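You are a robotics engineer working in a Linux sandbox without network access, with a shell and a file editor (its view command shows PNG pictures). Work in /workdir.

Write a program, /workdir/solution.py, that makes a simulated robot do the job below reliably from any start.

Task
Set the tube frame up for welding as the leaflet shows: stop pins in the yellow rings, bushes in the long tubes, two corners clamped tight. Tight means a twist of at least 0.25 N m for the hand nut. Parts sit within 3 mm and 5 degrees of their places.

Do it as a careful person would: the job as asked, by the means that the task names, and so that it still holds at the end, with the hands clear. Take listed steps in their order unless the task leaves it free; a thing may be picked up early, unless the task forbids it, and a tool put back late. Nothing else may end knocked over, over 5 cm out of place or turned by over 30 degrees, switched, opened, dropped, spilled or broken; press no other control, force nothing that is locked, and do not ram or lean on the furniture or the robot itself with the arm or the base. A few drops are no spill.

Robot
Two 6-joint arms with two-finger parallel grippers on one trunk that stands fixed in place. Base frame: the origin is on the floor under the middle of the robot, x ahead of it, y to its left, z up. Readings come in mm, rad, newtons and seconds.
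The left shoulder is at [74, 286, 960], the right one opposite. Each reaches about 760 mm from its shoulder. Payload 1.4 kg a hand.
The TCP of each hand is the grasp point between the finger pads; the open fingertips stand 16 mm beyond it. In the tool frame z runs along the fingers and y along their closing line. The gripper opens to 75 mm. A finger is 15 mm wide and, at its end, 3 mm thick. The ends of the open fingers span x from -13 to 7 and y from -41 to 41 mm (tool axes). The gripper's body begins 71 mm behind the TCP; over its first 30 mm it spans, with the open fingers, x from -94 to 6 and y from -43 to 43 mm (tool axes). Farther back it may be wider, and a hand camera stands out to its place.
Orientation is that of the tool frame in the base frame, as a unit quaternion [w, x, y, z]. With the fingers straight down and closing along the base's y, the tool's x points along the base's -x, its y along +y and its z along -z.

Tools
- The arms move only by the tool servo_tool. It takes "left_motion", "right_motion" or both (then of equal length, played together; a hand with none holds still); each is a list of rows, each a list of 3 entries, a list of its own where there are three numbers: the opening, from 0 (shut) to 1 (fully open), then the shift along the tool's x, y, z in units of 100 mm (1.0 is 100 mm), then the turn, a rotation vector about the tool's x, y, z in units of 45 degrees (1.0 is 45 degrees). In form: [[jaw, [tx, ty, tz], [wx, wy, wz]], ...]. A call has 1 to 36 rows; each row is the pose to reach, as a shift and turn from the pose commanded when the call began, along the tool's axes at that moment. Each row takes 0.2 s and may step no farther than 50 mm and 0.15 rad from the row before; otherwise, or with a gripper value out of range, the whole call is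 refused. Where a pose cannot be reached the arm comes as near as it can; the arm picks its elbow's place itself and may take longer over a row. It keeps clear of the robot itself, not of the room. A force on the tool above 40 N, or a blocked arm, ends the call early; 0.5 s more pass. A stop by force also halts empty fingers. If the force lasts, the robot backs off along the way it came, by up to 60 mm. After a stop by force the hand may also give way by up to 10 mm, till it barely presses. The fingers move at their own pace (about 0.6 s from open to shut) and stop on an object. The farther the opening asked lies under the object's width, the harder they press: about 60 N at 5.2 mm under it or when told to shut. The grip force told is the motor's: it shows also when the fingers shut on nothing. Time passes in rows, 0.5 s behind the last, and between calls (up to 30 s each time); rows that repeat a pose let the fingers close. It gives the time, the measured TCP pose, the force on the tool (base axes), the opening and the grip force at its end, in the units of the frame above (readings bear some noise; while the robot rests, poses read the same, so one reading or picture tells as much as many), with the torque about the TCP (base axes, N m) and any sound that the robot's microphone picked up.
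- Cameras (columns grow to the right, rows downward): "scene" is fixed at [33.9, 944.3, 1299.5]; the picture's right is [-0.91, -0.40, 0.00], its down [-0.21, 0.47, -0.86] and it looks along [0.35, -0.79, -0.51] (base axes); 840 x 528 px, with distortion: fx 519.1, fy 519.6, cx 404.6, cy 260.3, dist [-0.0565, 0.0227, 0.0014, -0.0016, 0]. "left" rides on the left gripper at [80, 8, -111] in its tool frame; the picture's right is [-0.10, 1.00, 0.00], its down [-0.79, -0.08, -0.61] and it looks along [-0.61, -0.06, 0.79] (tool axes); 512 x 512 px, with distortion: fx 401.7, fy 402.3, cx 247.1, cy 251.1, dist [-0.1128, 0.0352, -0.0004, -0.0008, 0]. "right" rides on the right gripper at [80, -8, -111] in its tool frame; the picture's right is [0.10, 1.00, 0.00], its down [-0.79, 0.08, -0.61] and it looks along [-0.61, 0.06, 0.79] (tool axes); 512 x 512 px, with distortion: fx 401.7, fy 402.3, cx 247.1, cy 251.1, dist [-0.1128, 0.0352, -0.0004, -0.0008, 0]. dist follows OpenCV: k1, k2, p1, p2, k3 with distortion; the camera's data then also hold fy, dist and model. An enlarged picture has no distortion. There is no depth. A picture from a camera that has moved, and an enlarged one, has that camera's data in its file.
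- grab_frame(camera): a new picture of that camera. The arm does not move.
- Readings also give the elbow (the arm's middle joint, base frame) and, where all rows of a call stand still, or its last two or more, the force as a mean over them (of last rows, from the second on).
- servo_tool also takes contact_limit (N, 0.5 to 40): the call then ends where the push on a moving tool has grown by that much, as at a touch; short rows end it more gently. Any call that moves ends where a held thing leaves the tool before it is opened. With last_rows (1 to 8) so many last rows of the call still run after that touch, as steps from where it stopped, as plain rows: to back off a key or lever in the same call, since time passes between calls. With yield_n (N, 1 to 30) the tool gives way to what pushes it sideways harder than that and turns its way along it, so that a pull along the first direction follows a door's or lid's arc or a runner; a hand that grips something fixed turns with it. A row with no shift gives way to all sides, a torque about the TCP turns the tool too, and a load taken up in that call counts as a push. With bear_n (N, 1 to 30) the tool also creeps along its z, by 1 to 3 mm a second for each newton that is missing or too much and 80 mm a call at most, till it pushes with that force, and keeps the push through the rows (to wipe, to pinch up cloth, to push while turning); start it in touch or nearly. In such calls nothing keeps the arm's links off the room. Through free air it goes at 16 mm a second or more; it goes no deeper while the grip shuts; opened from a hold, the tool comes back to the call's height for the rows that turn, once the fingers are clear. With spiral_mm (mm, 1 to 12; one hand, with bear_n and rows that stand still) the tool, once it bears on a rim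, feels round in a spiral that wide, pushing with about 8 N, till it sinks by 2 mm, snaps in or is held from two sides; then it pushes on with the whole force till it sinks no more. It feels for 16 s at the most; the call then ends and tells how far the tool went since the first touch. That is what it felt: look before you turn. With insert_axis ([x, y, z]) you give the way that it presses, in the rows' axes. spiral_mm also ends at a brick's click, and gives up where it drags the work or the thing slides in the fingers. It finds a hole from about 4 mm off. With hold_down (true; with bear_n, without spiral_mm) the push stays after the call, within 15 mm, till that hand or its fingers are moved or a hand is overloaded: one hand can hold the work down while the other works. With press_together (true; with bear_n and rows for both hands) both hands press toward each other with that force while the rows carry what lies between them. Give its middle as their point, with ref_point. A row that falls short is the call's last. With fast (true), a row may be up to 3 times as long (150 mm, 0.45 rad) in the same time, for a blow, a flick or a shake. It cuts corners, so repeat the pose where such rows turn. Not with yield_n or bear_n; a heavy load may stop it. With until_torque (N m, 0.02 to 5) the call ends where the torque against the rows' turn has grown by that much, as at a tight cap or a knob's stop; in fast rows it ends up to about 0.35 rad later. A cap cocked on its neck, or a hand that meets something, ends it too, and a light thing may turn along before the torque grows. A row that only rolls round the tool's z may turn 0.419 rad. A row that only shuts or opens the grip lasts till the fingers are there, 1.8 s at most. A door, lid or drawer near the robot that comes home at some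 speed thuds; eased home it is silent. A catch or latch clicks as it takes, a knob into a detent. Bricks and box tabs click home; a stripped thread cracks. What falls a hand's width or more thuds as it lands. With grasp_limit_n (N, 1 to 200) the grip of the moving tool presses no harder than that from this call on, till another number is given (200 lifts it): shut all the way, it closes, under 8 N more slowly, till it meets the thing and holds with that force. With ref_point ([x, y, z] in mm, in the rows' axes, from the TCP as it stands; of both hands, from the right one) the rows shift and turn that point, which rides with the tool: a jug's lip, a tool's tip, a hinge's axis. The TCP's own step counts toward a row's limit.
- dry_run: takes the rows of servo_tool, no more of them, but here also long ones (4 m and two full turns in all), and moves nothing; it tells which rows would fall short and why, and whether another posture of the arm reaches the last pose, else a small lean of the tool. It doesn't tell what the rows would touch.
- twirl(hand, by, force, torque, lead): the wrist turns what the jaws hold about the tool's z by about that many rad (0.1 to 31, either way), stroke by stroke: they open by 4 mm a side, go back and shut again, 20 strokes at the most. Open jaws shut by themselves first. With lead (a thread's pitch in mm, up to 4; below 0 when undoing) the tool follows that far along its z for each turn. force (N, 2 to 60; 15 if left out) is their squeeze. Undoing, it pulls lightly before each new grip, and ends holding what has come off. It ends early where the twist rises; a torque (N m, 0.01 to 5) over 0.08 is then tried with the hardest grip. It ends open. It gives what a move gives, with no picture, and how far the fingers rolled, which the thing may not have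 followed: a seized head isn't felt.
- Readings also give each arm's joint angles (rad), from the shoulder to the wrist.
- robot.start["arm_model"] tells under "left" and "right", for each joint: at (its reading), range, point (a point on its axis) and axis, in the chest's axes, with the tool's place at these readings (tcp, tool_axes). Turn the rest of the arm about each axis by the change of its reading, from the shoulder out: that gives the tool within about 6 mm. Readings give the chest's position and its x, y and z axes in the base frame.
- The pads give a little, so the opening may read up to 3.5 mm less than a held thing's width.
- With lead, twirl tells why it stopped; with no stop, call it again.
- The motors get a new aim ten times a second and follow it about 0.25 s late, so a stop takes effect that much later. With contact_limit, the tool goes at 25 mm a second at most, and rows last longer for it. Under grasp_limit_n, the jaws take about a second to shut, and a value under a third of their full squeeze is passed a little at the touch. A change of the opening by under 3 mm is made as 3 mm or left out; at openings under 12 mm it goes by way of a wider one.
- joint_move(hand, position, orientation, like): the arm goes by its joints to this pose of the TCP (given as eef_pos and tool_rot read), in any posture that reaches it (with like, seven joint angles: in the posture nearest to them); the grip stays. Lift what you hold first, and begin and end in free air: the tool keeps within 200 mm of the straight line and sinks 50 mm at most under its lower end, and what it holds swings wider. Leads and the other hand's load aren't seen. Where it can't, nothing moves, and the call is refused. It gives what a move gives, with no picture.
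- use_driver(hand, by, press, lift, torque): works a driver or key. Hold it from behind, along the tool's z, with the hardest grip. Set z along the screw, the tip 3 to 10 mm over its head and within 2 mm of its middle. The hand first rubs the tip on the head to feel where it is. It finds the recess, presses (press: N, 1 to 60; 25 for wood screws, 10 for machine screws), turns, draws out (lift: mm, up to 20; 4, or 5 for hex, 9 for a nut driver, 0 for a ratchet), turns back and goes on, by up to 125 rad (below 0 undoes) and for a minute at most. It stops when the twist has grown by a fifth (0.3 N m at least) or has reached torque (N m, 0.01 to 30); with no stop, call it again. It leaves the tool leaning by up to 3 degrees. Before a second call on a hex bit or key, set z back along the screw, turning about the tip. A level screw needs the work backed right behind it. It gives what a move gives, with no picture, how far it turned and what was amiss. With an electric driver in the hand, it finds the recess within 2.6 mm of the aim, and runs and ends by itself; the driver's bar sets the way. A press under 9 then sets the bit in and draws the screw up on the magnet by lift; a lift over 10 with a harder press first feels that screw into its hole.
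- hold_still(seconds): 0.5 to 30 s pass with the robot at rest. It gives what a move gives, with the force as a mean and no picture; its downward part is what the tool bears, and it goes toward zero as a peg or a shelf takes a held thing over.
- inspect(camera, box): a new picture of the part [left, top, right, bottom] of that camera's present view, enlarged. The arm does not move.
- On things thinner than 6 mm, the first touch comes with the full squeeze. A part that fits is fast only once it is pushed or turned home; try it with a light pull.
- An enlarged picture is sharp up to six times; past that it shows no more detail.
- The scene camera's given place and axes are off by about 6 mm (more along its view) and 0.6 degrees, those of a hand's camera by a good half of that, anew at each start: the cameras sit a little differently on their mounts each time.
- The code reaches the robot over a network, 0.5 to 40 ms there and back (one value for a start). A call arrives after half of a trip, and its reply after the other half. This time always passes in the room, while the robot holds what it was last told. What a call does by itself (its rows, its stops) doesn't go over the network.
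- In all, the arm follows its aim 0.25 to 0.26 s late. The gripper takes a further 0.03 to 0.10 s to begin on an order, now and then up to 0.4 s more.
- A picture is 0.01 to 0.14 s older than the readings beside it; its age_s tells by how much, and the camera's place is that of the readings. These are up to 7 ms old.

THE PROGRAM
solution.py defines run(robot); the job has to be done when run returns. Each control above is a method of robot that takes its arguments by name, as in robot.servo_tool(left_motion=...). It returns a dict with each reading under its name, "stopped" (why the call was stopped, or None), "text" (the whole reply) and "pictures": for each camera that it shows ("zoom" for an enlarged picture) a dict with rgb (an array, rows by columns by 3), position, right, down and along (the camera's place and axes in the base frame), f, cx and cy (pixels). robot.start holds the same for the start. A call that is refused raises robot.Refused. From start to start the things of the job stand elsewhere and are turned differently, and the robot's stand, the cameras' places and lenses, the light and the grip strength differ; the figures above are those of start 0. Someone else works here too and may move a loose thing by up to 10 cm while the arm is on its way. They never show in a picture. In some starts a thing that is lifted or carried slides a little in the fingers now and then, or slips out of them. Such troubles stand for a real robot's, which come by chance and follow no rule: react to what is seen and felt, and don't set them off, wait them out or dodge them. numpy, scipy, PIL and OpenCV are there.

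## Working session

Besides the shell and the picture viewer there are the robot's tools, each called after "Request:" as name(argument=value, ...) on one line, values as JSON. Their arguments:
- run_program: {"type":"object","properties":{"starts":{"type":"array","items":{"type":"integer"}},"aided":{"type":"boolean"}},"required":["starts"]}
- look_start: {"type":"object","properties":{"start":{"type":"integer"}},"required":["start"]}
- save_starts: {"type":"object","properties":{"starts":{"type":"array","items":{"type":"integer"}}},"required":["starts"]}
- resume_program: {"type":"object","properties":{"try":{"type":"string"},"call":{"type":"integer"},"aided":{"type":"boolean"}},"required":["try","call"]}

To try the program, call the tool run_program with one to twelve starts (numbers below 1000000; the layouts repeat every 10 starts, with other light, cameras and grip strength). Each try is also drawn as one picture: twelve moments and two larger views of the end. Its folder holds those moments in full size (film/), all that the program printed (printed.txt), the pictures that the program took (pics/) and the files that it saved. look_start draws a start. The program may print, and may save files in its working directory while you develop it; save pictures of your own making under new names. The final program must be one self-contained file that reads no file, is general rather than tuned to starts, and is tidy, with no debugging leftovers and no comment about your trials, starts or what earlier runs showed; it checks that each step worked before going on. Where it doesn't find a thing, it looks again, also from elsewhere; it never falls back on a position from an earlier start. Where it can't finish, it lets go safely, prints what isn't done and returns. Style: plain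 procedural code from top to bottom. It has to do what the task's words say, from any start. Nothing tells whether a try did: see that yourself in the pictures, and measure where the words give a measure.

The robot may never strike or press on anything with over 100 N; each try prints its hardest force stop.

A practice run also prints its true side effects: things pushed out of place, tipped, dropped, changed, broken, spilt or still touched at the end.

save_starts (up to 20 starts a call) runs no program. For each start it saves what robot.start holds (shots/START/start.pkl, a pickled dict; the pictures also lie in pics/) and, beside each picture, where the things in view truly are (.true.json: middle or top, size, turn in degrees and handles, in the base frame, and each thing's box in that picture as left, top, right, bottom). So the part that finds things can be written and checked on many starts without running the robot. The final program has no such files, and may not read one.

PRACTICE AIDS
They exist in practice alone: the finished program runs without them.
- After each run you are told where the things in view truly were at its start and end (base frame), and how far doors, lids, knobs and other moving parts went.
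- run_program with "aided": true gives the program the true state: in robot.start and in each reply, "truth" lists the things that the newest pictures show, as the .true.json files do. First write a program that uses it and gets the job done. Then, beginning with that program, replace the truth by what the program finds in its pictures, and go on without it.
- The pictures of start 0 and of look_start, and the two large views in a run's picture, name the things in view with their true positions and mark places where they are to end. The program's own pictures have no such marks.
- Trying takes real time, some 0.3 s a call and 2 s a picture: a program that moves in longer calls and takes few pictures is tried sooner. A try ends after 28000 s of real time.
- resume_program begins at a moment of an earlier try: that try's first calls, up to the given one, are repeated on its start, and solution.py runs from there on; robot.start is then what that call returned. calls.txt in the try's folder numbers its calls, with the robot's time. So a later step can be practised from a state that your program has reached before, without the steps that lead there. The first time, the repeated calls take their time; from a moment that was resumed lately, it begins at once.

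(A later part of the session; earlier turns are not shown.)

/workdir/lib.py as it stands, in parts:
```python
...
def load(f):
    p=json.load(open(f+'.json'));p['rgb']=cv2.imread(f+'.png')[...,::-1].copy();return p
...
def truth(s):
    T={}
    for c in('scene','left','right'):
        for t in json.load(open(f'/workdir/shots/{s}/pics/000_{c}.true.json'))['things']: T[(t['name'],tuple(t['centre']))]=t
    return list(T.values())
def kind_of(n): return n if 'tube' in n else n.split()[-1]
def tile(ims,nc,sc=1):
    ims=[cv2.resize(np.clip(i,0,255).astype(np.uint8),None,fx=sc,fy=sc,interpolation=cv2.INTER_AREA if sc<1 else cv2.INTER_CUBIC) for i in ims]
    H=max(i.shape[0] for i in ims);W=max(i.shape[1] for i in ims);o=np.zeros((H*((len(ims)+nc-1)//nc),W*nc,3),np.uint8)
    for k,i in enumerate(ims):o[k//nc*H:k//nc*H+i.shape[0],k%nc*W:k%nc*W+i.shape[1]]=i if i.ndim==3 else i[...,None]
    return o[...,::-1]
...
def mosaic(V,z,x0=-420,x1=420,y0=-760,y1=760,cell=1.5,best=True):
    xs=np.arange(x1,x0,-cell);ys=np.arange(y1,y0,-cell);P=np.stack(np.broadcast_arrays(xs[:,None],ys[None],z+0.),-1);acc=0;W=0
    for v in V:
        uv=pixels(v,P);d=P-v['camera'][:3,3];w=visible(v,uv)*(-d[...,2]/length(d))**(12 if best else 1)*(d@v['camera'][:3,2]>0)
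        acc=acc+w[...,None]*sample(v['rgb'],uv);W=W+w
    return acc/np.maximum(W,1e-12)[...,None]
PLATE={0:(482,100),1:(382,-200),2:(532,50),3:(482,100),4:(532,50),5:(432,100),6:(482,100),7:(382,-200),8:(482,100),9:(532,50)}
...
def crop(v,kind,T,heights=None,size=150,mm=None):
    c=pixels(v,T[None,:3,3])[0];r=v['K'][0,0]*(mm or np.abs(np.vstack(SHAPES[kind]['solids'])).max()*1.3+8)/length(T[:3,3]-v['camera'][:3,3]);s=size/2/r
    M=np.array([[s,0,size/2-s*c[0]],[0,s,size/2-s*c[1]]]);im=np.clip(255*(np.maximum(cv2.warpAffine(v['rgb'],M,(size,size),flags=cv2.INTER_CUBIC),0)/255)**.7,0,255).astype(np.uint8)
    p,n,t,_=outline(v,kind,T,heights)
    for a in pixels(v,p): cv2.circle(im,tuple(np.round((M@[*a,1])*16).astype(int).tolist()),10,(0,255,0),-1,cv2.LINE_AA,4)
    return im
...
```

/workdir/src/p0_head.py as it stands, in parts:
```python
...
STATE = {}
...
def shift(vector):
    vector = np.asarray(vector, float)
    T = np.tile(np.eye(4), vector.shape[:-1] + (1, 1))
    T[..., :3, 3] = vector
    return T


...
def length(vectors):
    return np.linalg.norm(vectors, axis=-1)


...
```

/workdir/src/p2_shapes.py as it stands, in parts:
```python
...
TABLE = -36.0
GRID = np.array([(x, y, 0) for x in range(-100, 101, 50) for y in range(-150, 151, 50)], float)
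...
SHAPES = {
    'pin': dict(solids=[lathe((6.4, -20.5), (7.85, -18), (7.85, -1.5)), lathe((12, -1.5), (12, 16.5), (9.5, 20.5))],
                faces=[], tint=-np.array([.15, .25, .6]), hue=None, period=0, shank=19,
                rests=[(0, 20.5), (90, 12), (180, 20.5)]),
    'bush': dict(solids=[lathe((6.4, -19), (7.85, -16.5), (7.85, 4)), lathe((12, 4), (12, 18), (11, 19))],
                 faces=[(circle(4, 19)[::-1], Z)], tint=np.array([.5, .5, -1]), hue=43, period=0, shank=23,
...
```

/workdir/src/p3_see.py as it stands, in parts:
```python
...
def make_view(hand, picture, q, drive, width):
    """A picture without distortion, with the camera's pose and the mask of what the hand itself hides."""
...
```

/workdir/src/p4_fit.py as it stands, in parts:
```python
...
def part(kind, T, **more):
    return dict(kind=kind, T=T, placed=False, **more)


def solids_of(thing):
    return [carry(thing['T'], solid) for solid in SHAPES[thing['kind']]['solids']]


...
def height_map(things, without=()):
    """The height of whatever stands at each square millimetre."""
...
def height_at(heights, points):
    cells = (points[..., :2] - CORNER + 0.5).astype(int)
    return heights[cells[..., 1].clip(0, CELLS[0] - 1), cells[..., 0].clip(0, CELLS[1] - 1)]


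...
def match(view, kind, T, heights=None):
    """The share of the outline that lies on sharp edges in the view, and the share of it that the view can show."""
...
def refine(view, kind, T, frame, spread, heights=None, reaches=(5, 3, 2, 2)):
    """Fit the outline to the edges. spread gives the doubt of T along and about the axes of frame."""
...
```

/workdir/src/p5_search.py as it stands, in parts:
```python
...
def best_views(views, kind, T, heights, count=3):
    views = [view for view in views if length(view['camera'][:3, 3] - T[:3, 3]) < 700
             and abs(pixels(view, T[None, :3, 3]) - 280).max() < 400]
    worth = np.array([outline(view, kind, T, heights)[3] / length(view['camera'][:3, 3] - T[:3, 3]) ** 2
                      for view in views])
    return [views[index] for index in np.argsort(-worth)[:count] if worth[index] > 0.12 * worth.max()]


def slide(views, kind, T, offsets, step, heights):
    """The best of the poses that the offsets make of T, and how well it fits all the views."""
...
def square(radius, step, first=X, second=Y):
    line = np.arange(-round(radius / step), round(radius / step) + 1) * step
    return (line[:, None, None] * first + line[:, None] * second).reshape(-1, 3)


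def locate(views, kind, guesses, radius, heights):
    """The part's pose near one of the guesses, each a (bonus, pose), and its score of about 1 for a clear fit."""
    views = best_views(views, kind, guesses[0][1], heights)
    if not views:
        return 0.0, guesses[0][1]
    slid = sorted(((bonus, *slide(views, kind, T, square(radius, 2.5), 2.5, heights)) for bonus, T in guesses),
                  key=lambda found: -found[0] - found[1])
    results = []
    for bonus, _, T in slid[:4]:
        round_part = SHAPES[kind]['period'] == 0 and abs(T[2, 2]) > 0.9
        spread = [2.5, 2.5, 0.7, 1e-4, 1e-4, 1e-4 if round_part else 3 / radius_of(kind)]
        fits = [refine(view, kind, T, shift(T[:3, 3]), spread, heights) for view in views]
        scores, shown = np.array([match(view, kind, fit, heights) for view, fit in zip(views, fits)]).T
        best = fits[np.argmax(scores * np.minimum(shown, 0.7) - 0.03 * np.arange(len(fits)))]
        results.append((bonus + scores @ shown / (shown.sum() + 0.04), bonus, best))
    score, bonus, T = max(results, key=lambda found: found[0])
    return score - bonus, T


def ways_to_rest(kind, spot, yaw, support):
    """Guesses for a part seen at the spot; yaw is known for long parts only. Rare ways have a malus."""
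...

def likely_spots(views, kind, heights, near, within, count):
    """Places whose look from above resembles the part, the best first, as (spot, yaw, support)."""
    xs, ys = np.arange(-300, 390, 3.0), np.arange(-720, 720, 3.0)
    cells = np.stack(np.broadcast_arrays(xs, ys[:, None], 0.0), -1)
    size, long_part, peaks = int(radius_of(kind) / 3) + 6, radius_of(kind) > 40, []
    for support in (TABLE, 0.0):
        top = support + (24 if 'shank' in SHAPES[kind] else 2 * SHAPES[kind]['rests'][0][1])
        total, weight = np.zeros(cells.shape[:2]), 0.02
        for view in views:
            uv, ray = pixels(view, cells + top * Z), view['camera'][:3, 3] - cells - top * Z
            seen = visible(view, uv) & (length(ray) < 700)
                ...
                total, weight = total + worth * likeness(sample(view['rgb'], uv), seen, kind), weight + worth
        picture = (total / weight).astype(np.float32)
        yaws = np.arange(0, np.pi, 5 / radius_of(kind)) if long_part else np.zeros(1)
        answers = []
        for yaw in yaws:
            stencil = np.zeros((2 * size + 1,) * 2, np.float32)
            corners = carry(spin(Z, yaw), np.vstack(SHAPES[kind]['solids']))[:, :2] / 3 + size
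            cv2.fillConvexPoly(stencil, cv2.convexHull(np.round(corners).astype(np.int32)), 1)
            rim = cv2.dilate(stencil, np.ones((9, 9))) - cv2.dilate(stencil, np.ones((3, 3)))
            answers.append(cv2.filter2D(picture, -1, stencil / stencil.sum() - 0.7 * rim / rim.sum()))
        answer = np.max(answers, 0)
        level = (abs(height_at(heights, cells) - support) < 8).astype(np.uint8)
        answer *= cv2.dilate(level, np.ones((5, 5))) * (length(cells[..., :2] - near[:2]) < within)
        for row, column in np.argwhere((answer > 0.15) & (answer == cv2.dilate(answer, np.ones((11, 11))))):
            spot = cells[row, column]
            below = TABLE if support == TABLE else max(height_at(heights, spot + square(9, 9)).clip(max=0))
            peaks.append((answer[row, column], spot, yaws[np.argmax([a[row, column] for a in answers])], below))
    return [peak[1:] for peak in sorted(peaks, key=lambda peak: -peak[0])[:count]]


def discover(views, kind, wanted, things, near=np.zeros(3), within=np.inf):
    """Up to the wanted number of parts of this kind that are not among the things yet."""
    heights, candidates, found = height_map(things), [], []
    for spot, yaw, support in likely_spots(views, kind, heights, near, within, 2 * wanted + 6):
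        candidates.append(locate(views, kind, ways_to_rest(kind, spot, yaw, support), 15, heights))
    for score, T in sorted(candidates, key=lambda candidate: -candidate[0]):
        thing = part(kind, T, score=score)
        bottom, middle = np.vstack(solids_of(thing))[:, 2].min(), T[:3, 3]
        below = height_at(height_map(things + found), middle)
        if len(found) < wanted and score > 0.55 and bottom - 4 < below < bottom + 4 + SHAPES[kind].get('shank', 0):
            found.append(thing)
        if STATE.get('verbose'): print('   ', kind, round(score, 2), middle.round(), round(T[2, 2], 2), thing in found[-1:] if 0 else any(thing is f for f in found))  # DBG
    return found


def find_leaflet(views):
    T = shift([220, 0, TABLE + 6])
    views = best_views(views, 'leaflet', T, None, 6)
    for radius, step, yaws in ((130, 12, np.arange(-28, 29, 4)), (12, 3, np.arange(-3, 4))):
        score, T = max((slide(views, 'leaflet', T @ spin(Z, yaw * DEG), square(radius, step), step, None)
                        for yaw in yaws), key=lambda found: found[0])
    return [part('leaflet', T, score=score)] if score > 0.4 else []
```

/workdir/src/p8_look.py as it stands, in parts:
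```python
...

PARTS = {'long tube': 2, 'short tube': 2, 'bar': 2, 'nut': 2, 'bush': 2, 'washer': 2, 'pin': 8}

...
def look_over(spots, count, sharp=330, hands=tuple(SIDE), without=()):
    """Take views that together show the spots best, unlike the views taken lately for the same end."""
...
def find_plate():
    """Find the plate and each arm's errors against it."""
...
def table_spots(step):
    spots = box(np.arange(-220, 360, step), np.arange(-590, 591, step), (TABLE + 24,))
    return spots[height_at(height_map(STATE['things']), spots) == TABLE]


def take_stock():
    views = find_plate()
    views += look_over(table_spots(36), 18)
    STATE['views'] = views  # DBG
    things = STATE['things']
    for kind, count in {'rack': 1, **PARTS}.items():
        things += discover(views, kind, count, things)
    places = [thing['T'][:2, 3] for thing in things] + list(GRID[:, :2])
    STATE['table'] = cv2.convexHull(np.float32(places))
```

```bash
cd /workdir; ls runs/009_start1 | head -20; ls runs/009_start1/pics | head -4; head -5 runs/009_start1/calls.txt | cut -c1-200; cat >> lib.py <<'E'
def rundir(n,s): return '/workdir/runs/%03d_start%d'%(n,s)
def getstate(n,s,call=None):
    f=sorted(glob.glob(rundir(n,s)+'/state_*.pkl'))
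    f=f[-1] if call is None else [g for g in f if int(g[-8:-4])<=call][-1]
    STATE.clear();STATE.update(pickle.load(open(f,'rb')));return int(f[-8:-4])
def getlog(n,s): return pickle.load(open(rundir(n,s)+'/log.pkl','rb'))
def getview(n,s,lv):
    f=[g for g in glob.glob(rundir(n,s)+'/pics/%03d_*.png'%lv['call'])][0][:-4]
    v=make_view(lv['hand'],load(f),lv['q'],lv['drive'],lv['width']);v['call']=lv['call'];v['model']=v['camera'];v['logged']=lv['camera'];return v
def versus(s,things):
    TR=truth(s%10);o={}
    for p in things:
        k=p['kind'];tr=[t for t in TR if kind_of(t['name'])==k];c=p['T'][:3,3]+[*PLATE[s%10],776];t=min(tr,key=lambda t:length(t['centre']-c)) if tr else None
        e=length(t['centre']-c) if t else 99
        o.setdefault(k,[]).append('%.2f:%s%s'%(p.get('score',0),'%.0f'%e if e<20 else '(%d,%d)'%tuple(p['T'][:2,3]),'' if p['T'][2,2]>.9 else 'L%.1f'%p['T'][2,2])+('!' if e<20 and (t['tilt']>5)!=(p['T'][2,2]<.9) else ''))
    return ' | '.join(k[:5]+' '+' '.join(v) for k,v in o.items())
E
for s in 0 1; do cat runs/009_start$s/log.txt; done; python3 -c "
from lib import *
for s in (0,1):
    getstate(9,s);print(versus(s,STATE['things']))
"
```

```text
calls.txt
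film
film.png
log.pkl
log.txt
pics
printed.txt
solution.py
state_0083.pkl
000_left.json
000_left.png
000_right.json
000_right.png
1 1.4 s joint_move
2 2.5 s joint_move
3 6.1 s servo_tool
4 6.1 s grab_frame
5 8.8 s servo_tool
[30 52s] right 10 0.25 [ 0.    0.89  0.12 -3.76  0.63  3.9 ] [0.29 1.04 0.55]
[45 85s] left 10 0.45 [-0.    0.85  0.05  0.3  -1.36 -1.99] [ 0.55 -1.61 -0.23]
[61 119s] sight [-0.65  0.4  -0.15 -0.06 -0.02 -0.1 ]
[65 126s] sight [ 0.38  0.82  0.34 -0.07  0.06 -0.05]
[67 130s] sight [-0.05 -0.06 -0.04 -0.01 -0.01 -0.04]
[73 146s] sight [ 0.05 -0.3   0.    0.11 -0.04  0.08]
[86 171s] checkpoint stock
[86 171s] checkpoint end
[30 51s] right 8 0.35 [ 0.    0.81  0.22 -0.77 -1.54 -1.79] [ 1.18 -0.28 -2.79]
[45 81s] left 8 0.32 [-0.    0.68  0.16  2.04 -0.3   3.99] [-0.09  0.16  1.  ]
[83 156s] sight [ 0.    0.25  0.14  0.03 -0.08 -0.02]
[83 156s] checkpoint stock
[83 156s] checkpoint end
leafl 0.81:(163,-12) | rack 0.97:(95,-339) | long  0.98:3 0.95:3 | short 0.98:3 0.97:3 | bar 0.99:(-84,-282) 0.98:3 | nut 0.99:(-156,-402) 0.98:(-177,-265) | bush 0.99:3 0.96:4L0.2 | washe 0.99:(28,-408) 0.90:5 | pin 0.97:3 0.96:4 0.95:4L-0.0 0.89:2 0.85:3 0.84:3 0.83:3 0.83:3L-0.0
leafl 0.93:(223,51) | rack 0.96:(95,-339) | long  0.98:2 0.98:3 | short 0.98:3 0.97:3 | bar 0.98:2 0.98:(-7,-372) | nut 0.99:(-154,-268) 0.95:(-148,-195) | bush 0.98:4 0.95:2 | washe 0.99:4 | pin 0.99:4 0.97:4 0.93:2 0.91:4 0.88:2
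```

```bash
cd /workdir; cat >> lib.py <<'E'
def getviews(n,s,lo=0,hi=10**6):
    V=[]
    for lv in getlog(n,s)['views']:
        if lo<=lv['call']<=hi: v=getview(n,s,lv);v['camera']=v['logged'];V.append(v)
    return V
E
cat > t23.py <<'E'
from lib import *
n,s=9,1
getstate(n,s);V=getviews(n,s);th=[t for t in STATE['things'] if t['kind'] not in('pin','washer')];STATE['verbose']=1
t0=time.time();th+=discover(V,'washer',2,th);f=discover(V,'pin',8,th);print(time.time()-t0)
m=mosaic(V[20:],-10,-300,400,-700,300,1.0);cv2.imwrite('/tmp/m.png',tile([255*(m.clip(0)/255)**.7],1))
E
python3 t23.py
```

```text
Traceback (most recent call last):
  File "/workdir/t23.py", line 3, in <module>
    getstate(n,s);V=getviews(n,s);th=[t for t in STATE['things'] if t['kind'] not in('pin','washer')];STATE['verbose']=1
                    ~~~~~~~~^^^^^
  File "/workdir/lib.py", line 67, in getviews
    if lo<=lv['call']<=hi: v=getview(n,s,lv);v['camera']=v['logged'];V.append(v)
                             ~~~~~~~^^^^^^^^
  File "/workdir/lib.py", line 55, in getview
    f=[g for g in glob.glob(rundir(n,s)+'/pics/%03d_*.png'%lv['call'])][0][:-4]
      ~~~~~~~~~~~~~~~~~~~~~~~~~~~~~~~~~~~~~~~~~~~~~~~~~~~~~~~~~~~~~~~~~^^^
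IndexError: list index out of range
```

View /tmp/m.png

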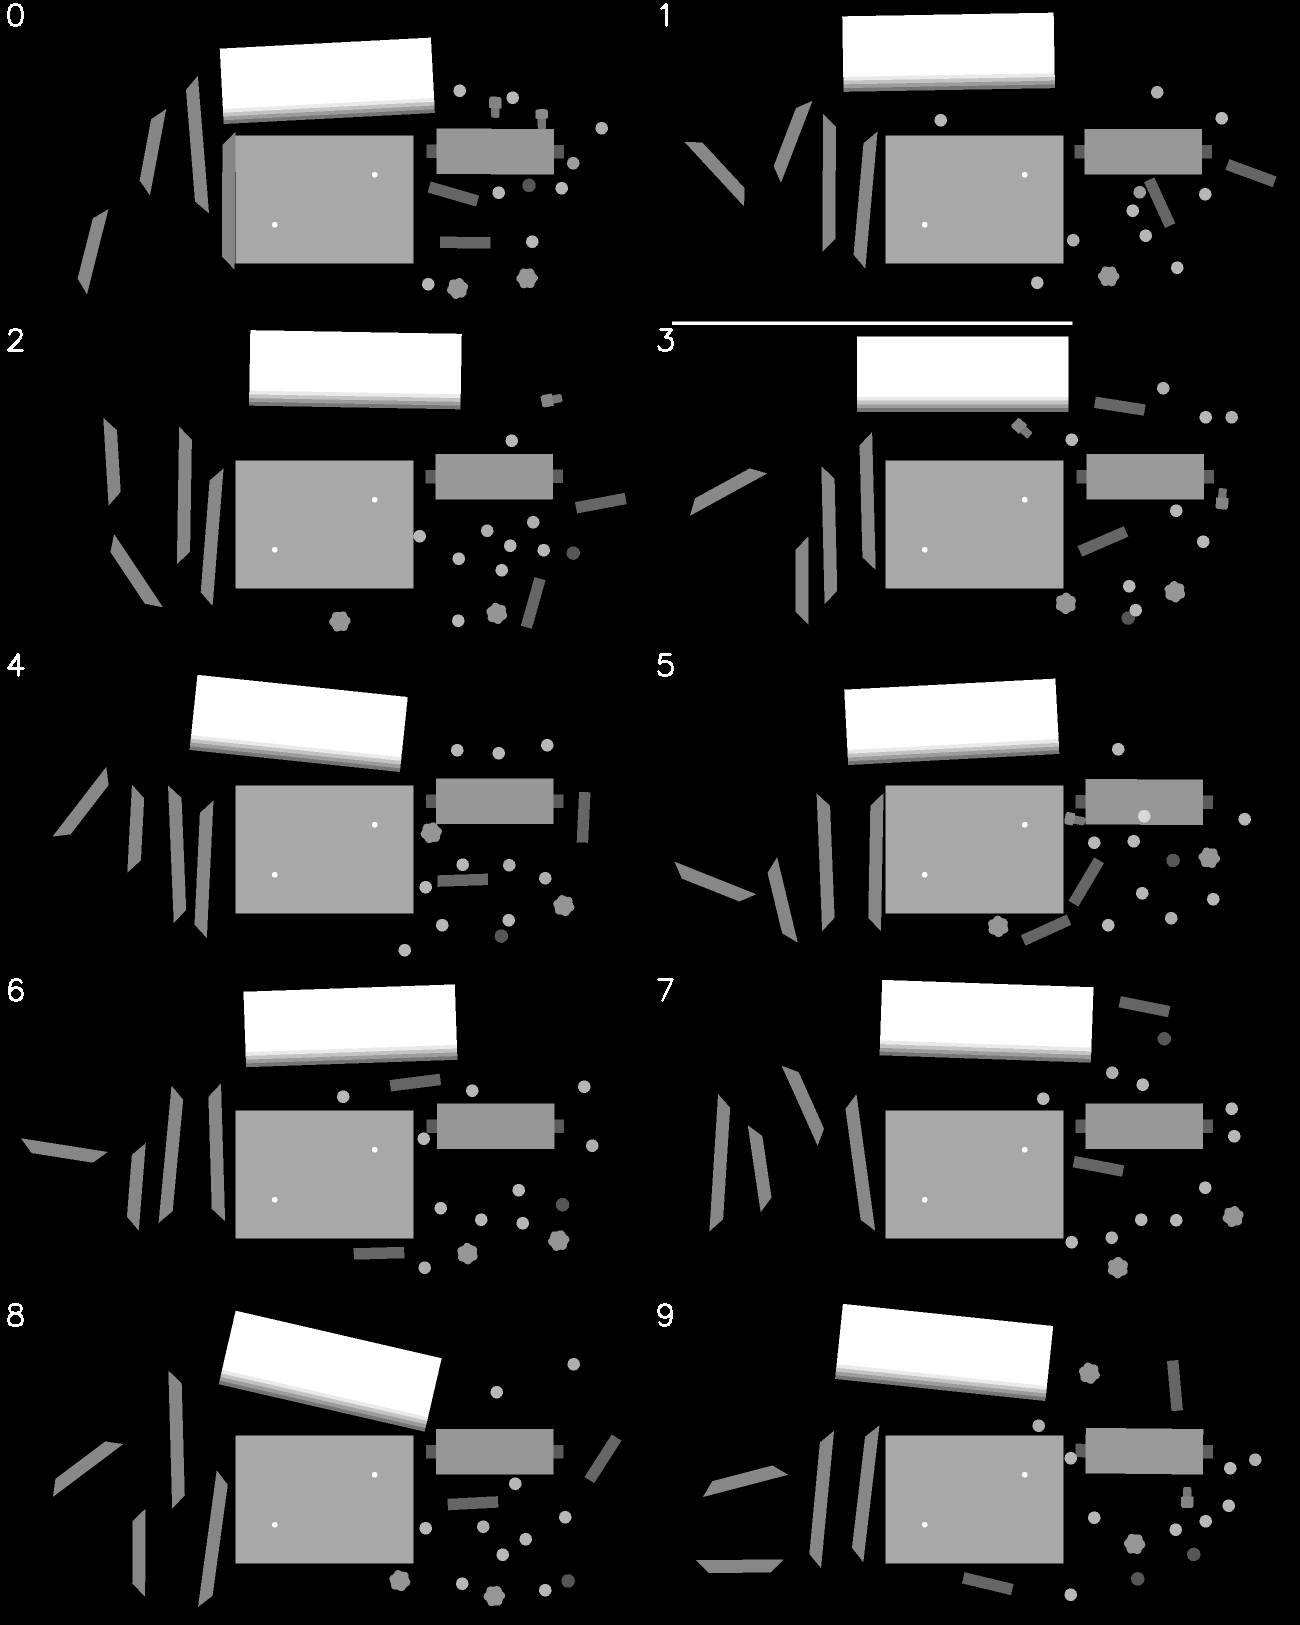

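```bash
cd /workdir; ls runs/009_start1/pics | grep png | tr '\n' ' '; sed -i "s|f=\[g for g in glob.glob(rundir(n,s)+'/pics/%03d_\*.png'%lv\['call'\])\]\[0\]\[:-4\]|f=glob.glob(rundir(n,s)+'/pics/%03d_*.png'%lv['index'])[0][:-4]|; s|^def getlog(n,s): .*|def getlog(n,s):\n    L=pickle.load(open(rundir(n,s)+'/log.pkl','rb'))\n    for i,v in enumerate(L['views']): v.setdefault('index',i+1)\n    return L|" lib.py; rm /tmp/m.png; python3 t23.py
```

```text
000_left.png 000_right.png 000_scene.png 005_left.png 007_left.png 009_left.png 013_right.png 016_right.png 018_right.png 021_right.png 023_right.png 026_right.png 028_right.png 032_right.png 035_right.png 037_right.png 041_left.png 044_left.png 046_left.png 049_left.png 051_left.png 054_left.png 056_left.png 060_left.png 063_left.png 065_left.png 068_left.png 070_left.png 073_left.png 075_left.png 078_left.png 080_left.png 084_right.png 086_right.png 089_right.png 091_right.png 094_right.png 096_right.png 098_right.png 101_right.png 103_right.png Traceback (most recent call last):
  File "/workdir/t23.py", line 3, in <module>
    getstate(n,s);V=getviews(n,s);th=[t for t in STATE['things'] if t['kind'] not in('pin','washer')];STATE['verbose']=1
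                    ~~~~~~~~^^^^^
  File "/workdir/lib.py", line 70, in getviews
    if lo<=lv['call']<=hi: v=getview(n,s,lv);v['camera']=v['logged'];V.append(v)
                             ~~~~~~~^^^^^^^^
  File "/workdir/lib.py", line 58, in getview
    f=glob.glob(rundir(n,s)+'/pics/%03d_*.png'%lv['index'])[0][:-4]
      ~~~~~~~~~~~~~~~~~~~~~~~~~~~~~~~~~~~~~~~~~~~~~~~~~~~~~^^^
IndexError: list index out of range
```

```bash
cd /workdir; python3 - <<'E'
s=open('lib.py').read()
s=s.replace("""f=glob.glob(rundir(n,s)+'/pics/%03d_*.png'%lv['index'])[0][:-4]""","""f=sorted([g for g in glob.glob(rundir(n,s)+'/pics/*.png') if '/000_' not in g],key=lambda g:int(os.path.basename(g).split('_')[0]))[lv['index']-1][:-4]""")
open('lib.py','w').write(s)
E
python3 t23.py
```

```text
    washer 0.99 [ -42. -518.  -32.] 1.0 True
    washer 0.7 [236. -86. -31.] 1.0 False
    washer 0.64 [229. 116. -32.] 1.0 False
    washer 0.63 [233. -11. -31.] 1.0 False
    washer 0.63 [-74. 291. -31.] 1.0 False
    washer 0.31 [-228.  506.  -31.] 1.0 False
    washer 0.27 [-226.  576.  -32.] 1.0 False
    washer 0.18 [-172.  -95.  -32.] 1.0 False
    washer 0.13 [ -32. -332.  -32.] 1.0 False
    washer 0.11 [ 91. -65.   5.] 1.0 False
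    pin 0.99 [ 167. -494.  -16.] 1.0 True
    pin 0.97 [162.  69. -16.] 1.0 True
    pin 0.93 [-134. -406.  -16.] 1.0 True
    pin 0.91 [ -68. -341.  -16.] 1.0 True
    pin 0.88 [  13. -461.  -15.] 1.0 True
    pin 0.73 [-246.  563.  -24.] -0.0 False
    pin 0.71 [-246.  475.  -24.] -0.0 False
    pin 0.52 [-233.  113.  -25.] 0.0 False
    pin 0.5 [-241.  114.  -24.] -0.0 False
    pin 0.47 [-234.   79.  -24.] -0.0 False
    pin 0.45 [ 276. -656.  -24.] -0.0 False
    pin 0.4 [-83. 245. -24.] -0.0 False
    pin 0.35 [-203.  568.  -24.] -0.0 False
    pin 0.34 [-206. -179.  -24.] 0.0 False
    pin 0.33 [-208.  319.  -24.] -0.0 False
    pin 0.33 [ 78. 189. -15.] 1.0 False
    pin 0.31 [-112.  187.  -15.] 1.0 False
    pin 0.3 [147. 309. -24.] -0.0 False
    pin 0.28 [-203.  552.  -24.] 0.0 False
    pin 0.26 [ -8. 173. -24.] -0.0 False
    pin 0.19 [-204.  499.  -24.] -0.0 False
    pin 0.0 [246. -18. -24.] 0.0 False
6.019881010055542
```

View /tmp/m.png

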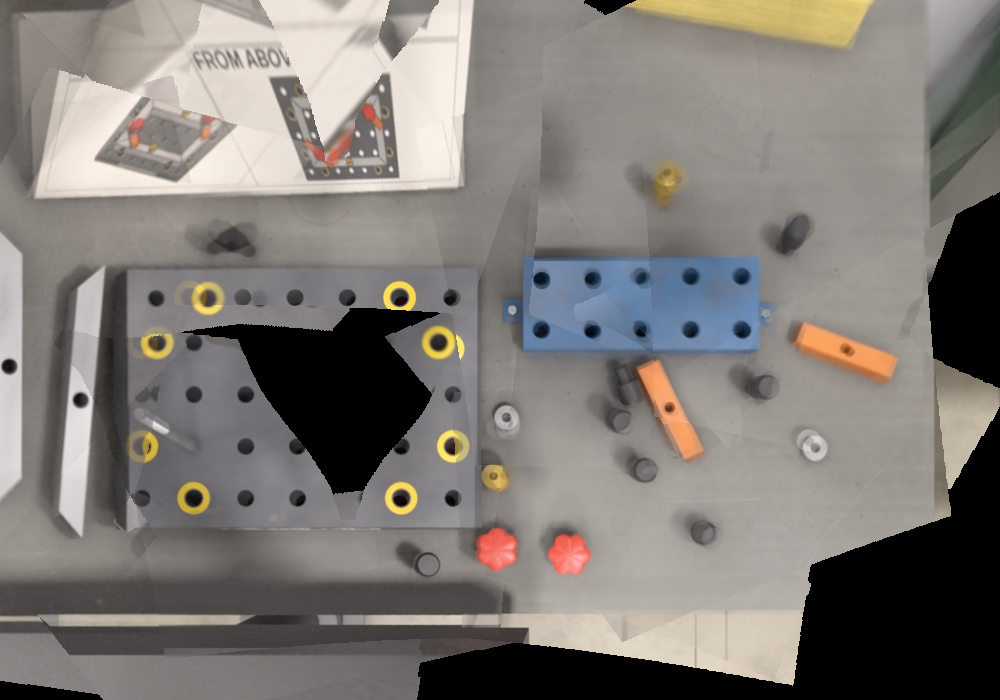

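```bash
cd /workdir; cat > t24.py <<'E'
from lib import *
import lib
n,s=9,1
getstate(n,s);V=getviews(n,s);th=[t for t in STATE['things'] if t['kind'] not in('pin','washer')];H=height_map(th)
pics=[];f2=cv2.filter2D
def spy(p,*a): pics.append(p);return f2(p,*a)
cv2.filter2D=spy
for k,pts in(('pin',[(-166,-125),(-22,-316),(15,-330)]),('washer',[(-20,-207)])):
    sp=likely_spots(V,k,H,np.zeros(3),np.inf,200);print(k,len(sp))
    for p in pts: print(p,[(i,q[0][:2].tolist(),q[2]) for i,q in enumerate(sp) if length(q[0][:2]-p)<25])
cv2.imwrite('/tmp/m.png',tile([255*pics[i].T[::-1,::-1] for i in(0,2)],1,1.6))
E
python3 t24.py
```

```text
pin 142
(-166, -125) [(25, [-156.0, -108.0], -36.0)]
(-22, -316) [(29, [-15.0, -315.0], -36.0)]
(15, -330) [(49, [33.0, -321.0], -36.0)]
washer 141
(-20, -207) [(51, [-21.0, -204.0], -36.0)]
```

View /tmp/m.png

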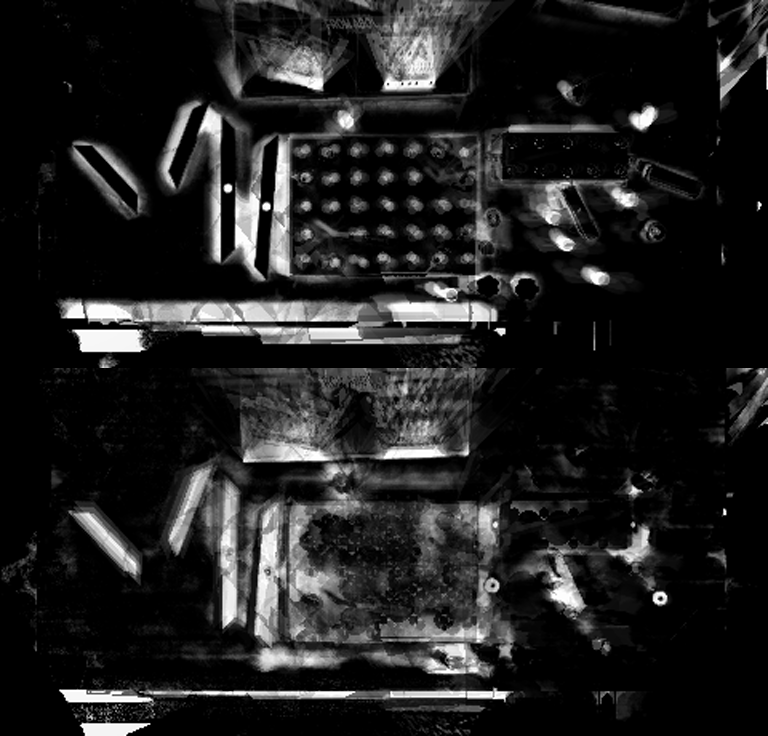

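```bash
cd /workdir; python3 - <<'E'
s=open('src/p5_search.py').read()
a=s.index('def discover');b=s.index('def find_leaflet')
s=s[:a]+'''def discover(views, kind, wanted, near, within):
    """Add up to the wanted number of clear finds of this kind to the things. Gives the doubtful ones, best first."""
    things, doubtful = STATE['things'], []
    heights = height_map(things)
    for spot, yaw, support in likely_spots(views, kind, heights, near, within)[:6 * wanted + 14]:
        if height_at(heights, spot) > support + 8:
            continue
        score, T = locate(views, kind, ways_to_rest(kind, spot, yaw, support), 21, heights)
        thing = part(kind, T, score=score)
        sunk = height_at(heights, T[:3, 3]) - np.vstack(solids_of(thing))[:, 2].min()
        if STATE.get('verbose'): print('   ', kind, round(score, 2), T[:3, 3].round(), round(T[2, 2], 2), round(sunk))  # DBG
        if score < 0.55 or not -4 < sunk < 4 + SHAPES[kind].get('shank', 0):
            continue
        if score < 0.8:
            doubtful.append(thing)
            continue
        things.append(thing)
        heights, wanted = height_map(things), wanted - 1
        if not wanted:
            return []
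    return sorted(doubtful, key=lambda thing: -thing['score'])


'''+s[b:]
s=s.replace("def likely_spots(views, kind, heights, near, within, count):","def likely_spots(views, kind, heights, near, within):")
s=s.replace("key=lambda peak: -peak[0])[:count]]","key=lambda peak: -peak[0])]")
s=s.replace("np.arange(-300, 390, 3.0), np.arange(-720, 720, 3.0)","np.arange(-270, 420, 3.0), np.arange(-690, 690, 3.0)")
s=s.replace("""            answers.append(cv2.filter2D(picture, -1, stencil / stencil.sum() - 0.7 * rim / rim.sum()))
""","""            stencil = stencil / stencil.sum() - 0.7 * rim / rim.sum()
            if kind == 'washer':
                stencil[size - 1:size + 2, size - 1:size + 2] -= 0.5 / 9
            answers.append(cv2.filter2D(picture, -1, stencil))
""")
s=s.replace("""        level = (abs(height_at(heights, cells) - support) < 8).astype(np.uint8)
        answer *= cv2.dilate(level, np.ones((5, 5))) * (length(cells[..., :2] - near[:2]) < within)
""","""        answer *= (abs(height_at(heights, cells) - support) < 8) * (length(cells[..., :2] - near[:2]) < within)
        answer[(cells[..., 0] < -215) | (abs(cells[..., 1]) > 620)] *= 0.4
""").replace("answer > 0.15","answer > 0.1").replace("np.ones((11, 11))","np.ones((9, 9))")
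s=s.replace("square(radius, 2.5), 2.5, heights)","square(radius, 3), 3, heights)")
open('src/p5_search.py','w').write(s)
s=open('src/p8_look.py').read()
a=s.index('def take_stock')
s=s[:a]+'''def missing(kind):
    return PARTS[kind] - sum(thing['kind'] == kind for thing in STATE['things'])


def search(kinds, views, near=np.zeros(3), within=np.inf):
    """Find the missing parts of these kinds in the views, looking closer at doubtful finds and taking more views."""
    spots = table_spots(min(36, within / 6))
    spots = spots[length(spots[:, :2] - near[:2]) < within]
    for attempt in range(3):
        doubtful = [thing for kind in kinds if missing(kind)
                    for thing in discover(views, kind, missing(kind), near, within)[:missing(kind) + 1]]
        if attempt == 2 or not any(missing(kind) for kind in kinds):
            break
        for thing in doubtful:
            views += look_over(thing['T'][:3, 3] + square(10, 10), 2, 200)
        if attempt or not doubtful:
            views += look_over(spots, 8 if within > 200 else 3, 260)


def take_stock():
    views = find_plate()
    views += look_over(table_spots(36), 16)
    search(list(PARTS), views)
    places = [thing['T'][:2, 3] for thing in STATE['things']] + list(GRID[:, :2])
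    STATE['table'] = cv2.convexHull(np.float32(places))
'''
s=s.replace("PARTS = {'long tube'","PARTS = {'rack': 1, 'long tube'")
open('src/p8_look.py','w').write(s)
E
cat > t23.py <<'E'
from lib import *
n=int(sys.argv[1])
for s in map(int,sys.argv[2:]):
    getstate(n,s,130);V=getviews(n,s,0,130);STATE['things']=STATE['things'][:1];t0=time.time();D=[]
    for rep in range(2):
        for k in PARTS:
            if missing(k): D=discover(V,k,missing(k),np.zeros(3),np.inf);print(k,'missing',missing(k),versus(s,D)) if missing(k) else 0
    print(s,versus(s,STATE['things']),'%.0fs'%(time.time()-t0))
    STATE['table']=cv2.convexHull(np.float32([t['T'][:2,3] for t in STATE['things']]+list(GRID[:,:2])))
    pickle.dump(dict(STATE),open(f'/workdir/st{s}.pkl','wb'))
E
python3 t23.py 9 0 1
```

```text
0 leafl 0.81:(163,-12) | rack 0.97:(95,-339) | long  0.98:3 0.95:3 | short 0.97:3 0.98:3 | bar 0.99:(-84,-282) 0.98:3 | nut 0.98:(-177,-265) 0.99:(-156,-402) | bush 0.96:4L0.2 0.99:3 | washe 0.90:5 0.99:(28,-408) | pin 0.85:3 0.96:4 0.84:2 0.90:2 0.83:3 0.97:3 0.95:4L-0.0 0.82:3L-0.0 17s
pin missing 2 pin 0.71:3
pin missing 2 pin 0.71:3
1 leafl 0.93:(223,51) | rack 0.96:(95,-339) | long  0.98:2 0.98:3 | short 0.97:3 0.98:3 | bar 0.98:2 0.98:(-7,-372) | nut 0.95:(-149,-195) 0.99:(-154,-268) | bush 0.98:4 0.95:2 | washe 0.99:4 0.99:(-19,-205) | pin 0.99:4 0.93:2 0.91:4 0.97:4 0.88:2 0.83:4 31s
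```

```bash
cd /workdir; cat > t25.py <<'E'
from lib import *
getstate(9,1);V=getviews(9,1);STATE.update(pickle.load(open('st1.pkl','rb')));H=height_map(STATE['things']);ims=[]
for p in [(-19,-316),(18,-330),(-164,-125)]:
    H=height_map([t for t in STATE['things'] if length(t['T'][:2,3]-p)>12])
    sc,T=locate(V,'pin',ways_to_rest('pin',np.array(p),0,TABLE),6,H);vs=best_views(V,'pin',T,H);print(p,sc,T[:3,3],T[2,2],[np.round(match(v,'pin',refine(v,'pin',T,shift(T[:3,3]),[2.5,2.5,.7,1e-4,1e-4,1e-4],H),H),2) for v in vs])
    ims+=([crop(v,'pin',T,H,200,45) for v in vs]+[np.zeros((200,200,3))]*3)[:3]
cv2.imwrite('/tmp/m.png',tile(ims,3))
E
python3 t25.py
```

```text
(-19, -316) 0.8318663689755007 [ -17.85 -314.82  -15.59] 0.9999999999999837 [array([0.75, 1.  ]), array([0.78, 1.  ]), array([0.98, 1.  ])]
(18, -330) 0.40252564181888695 [  19.13 -327.69  -24.03] -6.463863900218042e-09 [array([0.47, 1.  ]), array([0.31, 0.86]), array([0.17, 0.78])]
(-164, -125) 0.7107273812895799 [-164.2  -127.96  -15.66] 0.9999999999995138 [array([0.72, 1.  ]), array([0.79, 0.69]), array([0.67, 1.  ])]
```

View /tmp/m.png

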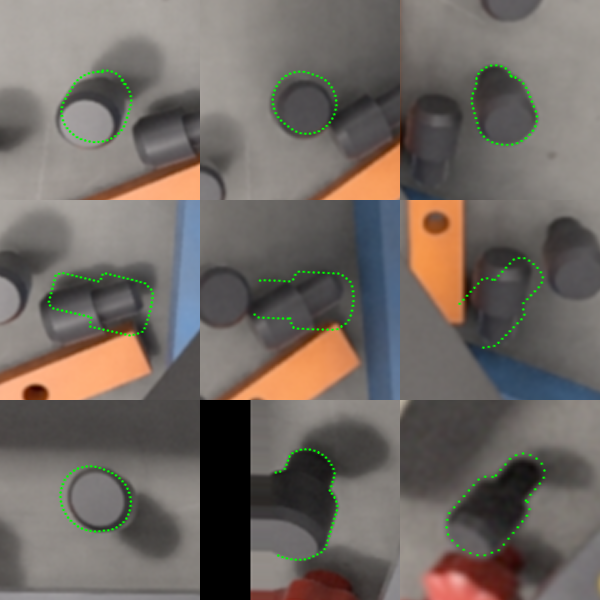

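```bash
cd /workdir; cat > t25.py <<'E'
from lib import *
getstate(9,1);V=getviews(9,1);STATE.update(pickle.load(open('st1.pkl','rb')));H=height_map(STATE['things']);ims=[]
print([(i,q[0][:2].tolist()) for i,q in enumerate(likely_spots(V,'pin',H,np.zeros(3),np.inf)) if length(q[0][:2]-[18,-330])<35])
p=np.array([18,-330]);G=ways_to_rest('pin',p,0,TABLE);vs=best_views(V,'pin',G[0][1],H)
R=sorted([slide(vs,'pin',T,square(21,3),3,H) for b,T in G],key=lambda r:-r[0])
for sc,T in R[:8]:
    F=[refine(v,'pin',T,shift(T[:3,3]),[2.5,2.5,.7,1e-4,1e-4,.2],H) for v in vs]
    print('%.2f'%sc,T[:3,3],T[:3,2],[np.round(match(v,'pin',f,H)[0],2) for v,f in zip(vs,F)])
sc,T=R[0];ims+=[crop(v,'pin',refine(v,'pin',T,shift(T[:3,3]),[2.5,2.5,.7,1e-4,1e-4,.2],H),H,260,40) for v in vs]
cv2.imwrite('/tmp/m.png',tile(ims,3))
E
python3 t25.py
```

```text
[(38, [33.0, -321.0]), (42, [-6.0, -309.0])]
0.51 [  -3. -321.  -24.] [-1.  0.  0.] [np.float64(0.46), np.float64(0.39), np.float64(0.21)]
0.49 [  15. -330.  -24.] [ 1. -0.  0.] [np.float64(0.45), np.float64(0.34), np.float64(0.34)]
0.47 [  -3. -321.  -24.] [-0.97  0.26  0.  ] [np.float64(0.49), np.float64(0.47), np.float64(0.11)]
0.46 [  18. -327.  -24.] [ 0.97 -0.26  0.  ] [np.float64(0.48), np.float64(0.4), np.float64(0.37)]
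0.44 [   9.  -333.   -15.5] [ 0. -0. -1.] [np.float64(0.51), np.float64(0.33), np.float64(0.24)]
0.43 [   6. -339.  -24.] [0.26 0.97 0.  ] [np.float64(0.38), np.float64(0.26), np.float64(0.3)]
0.43 [  33. -333.  -24.] [-0.71  0.71  0.  ] [np.float64(0.39), np.float64(0.24), np.float64(0.24)]
0.43 [  30. -327.  -24.] [ 0.87 -0.5   0.  ] [np.float64(0.37), np.float64(0.27), np.float64(0.29)]
```

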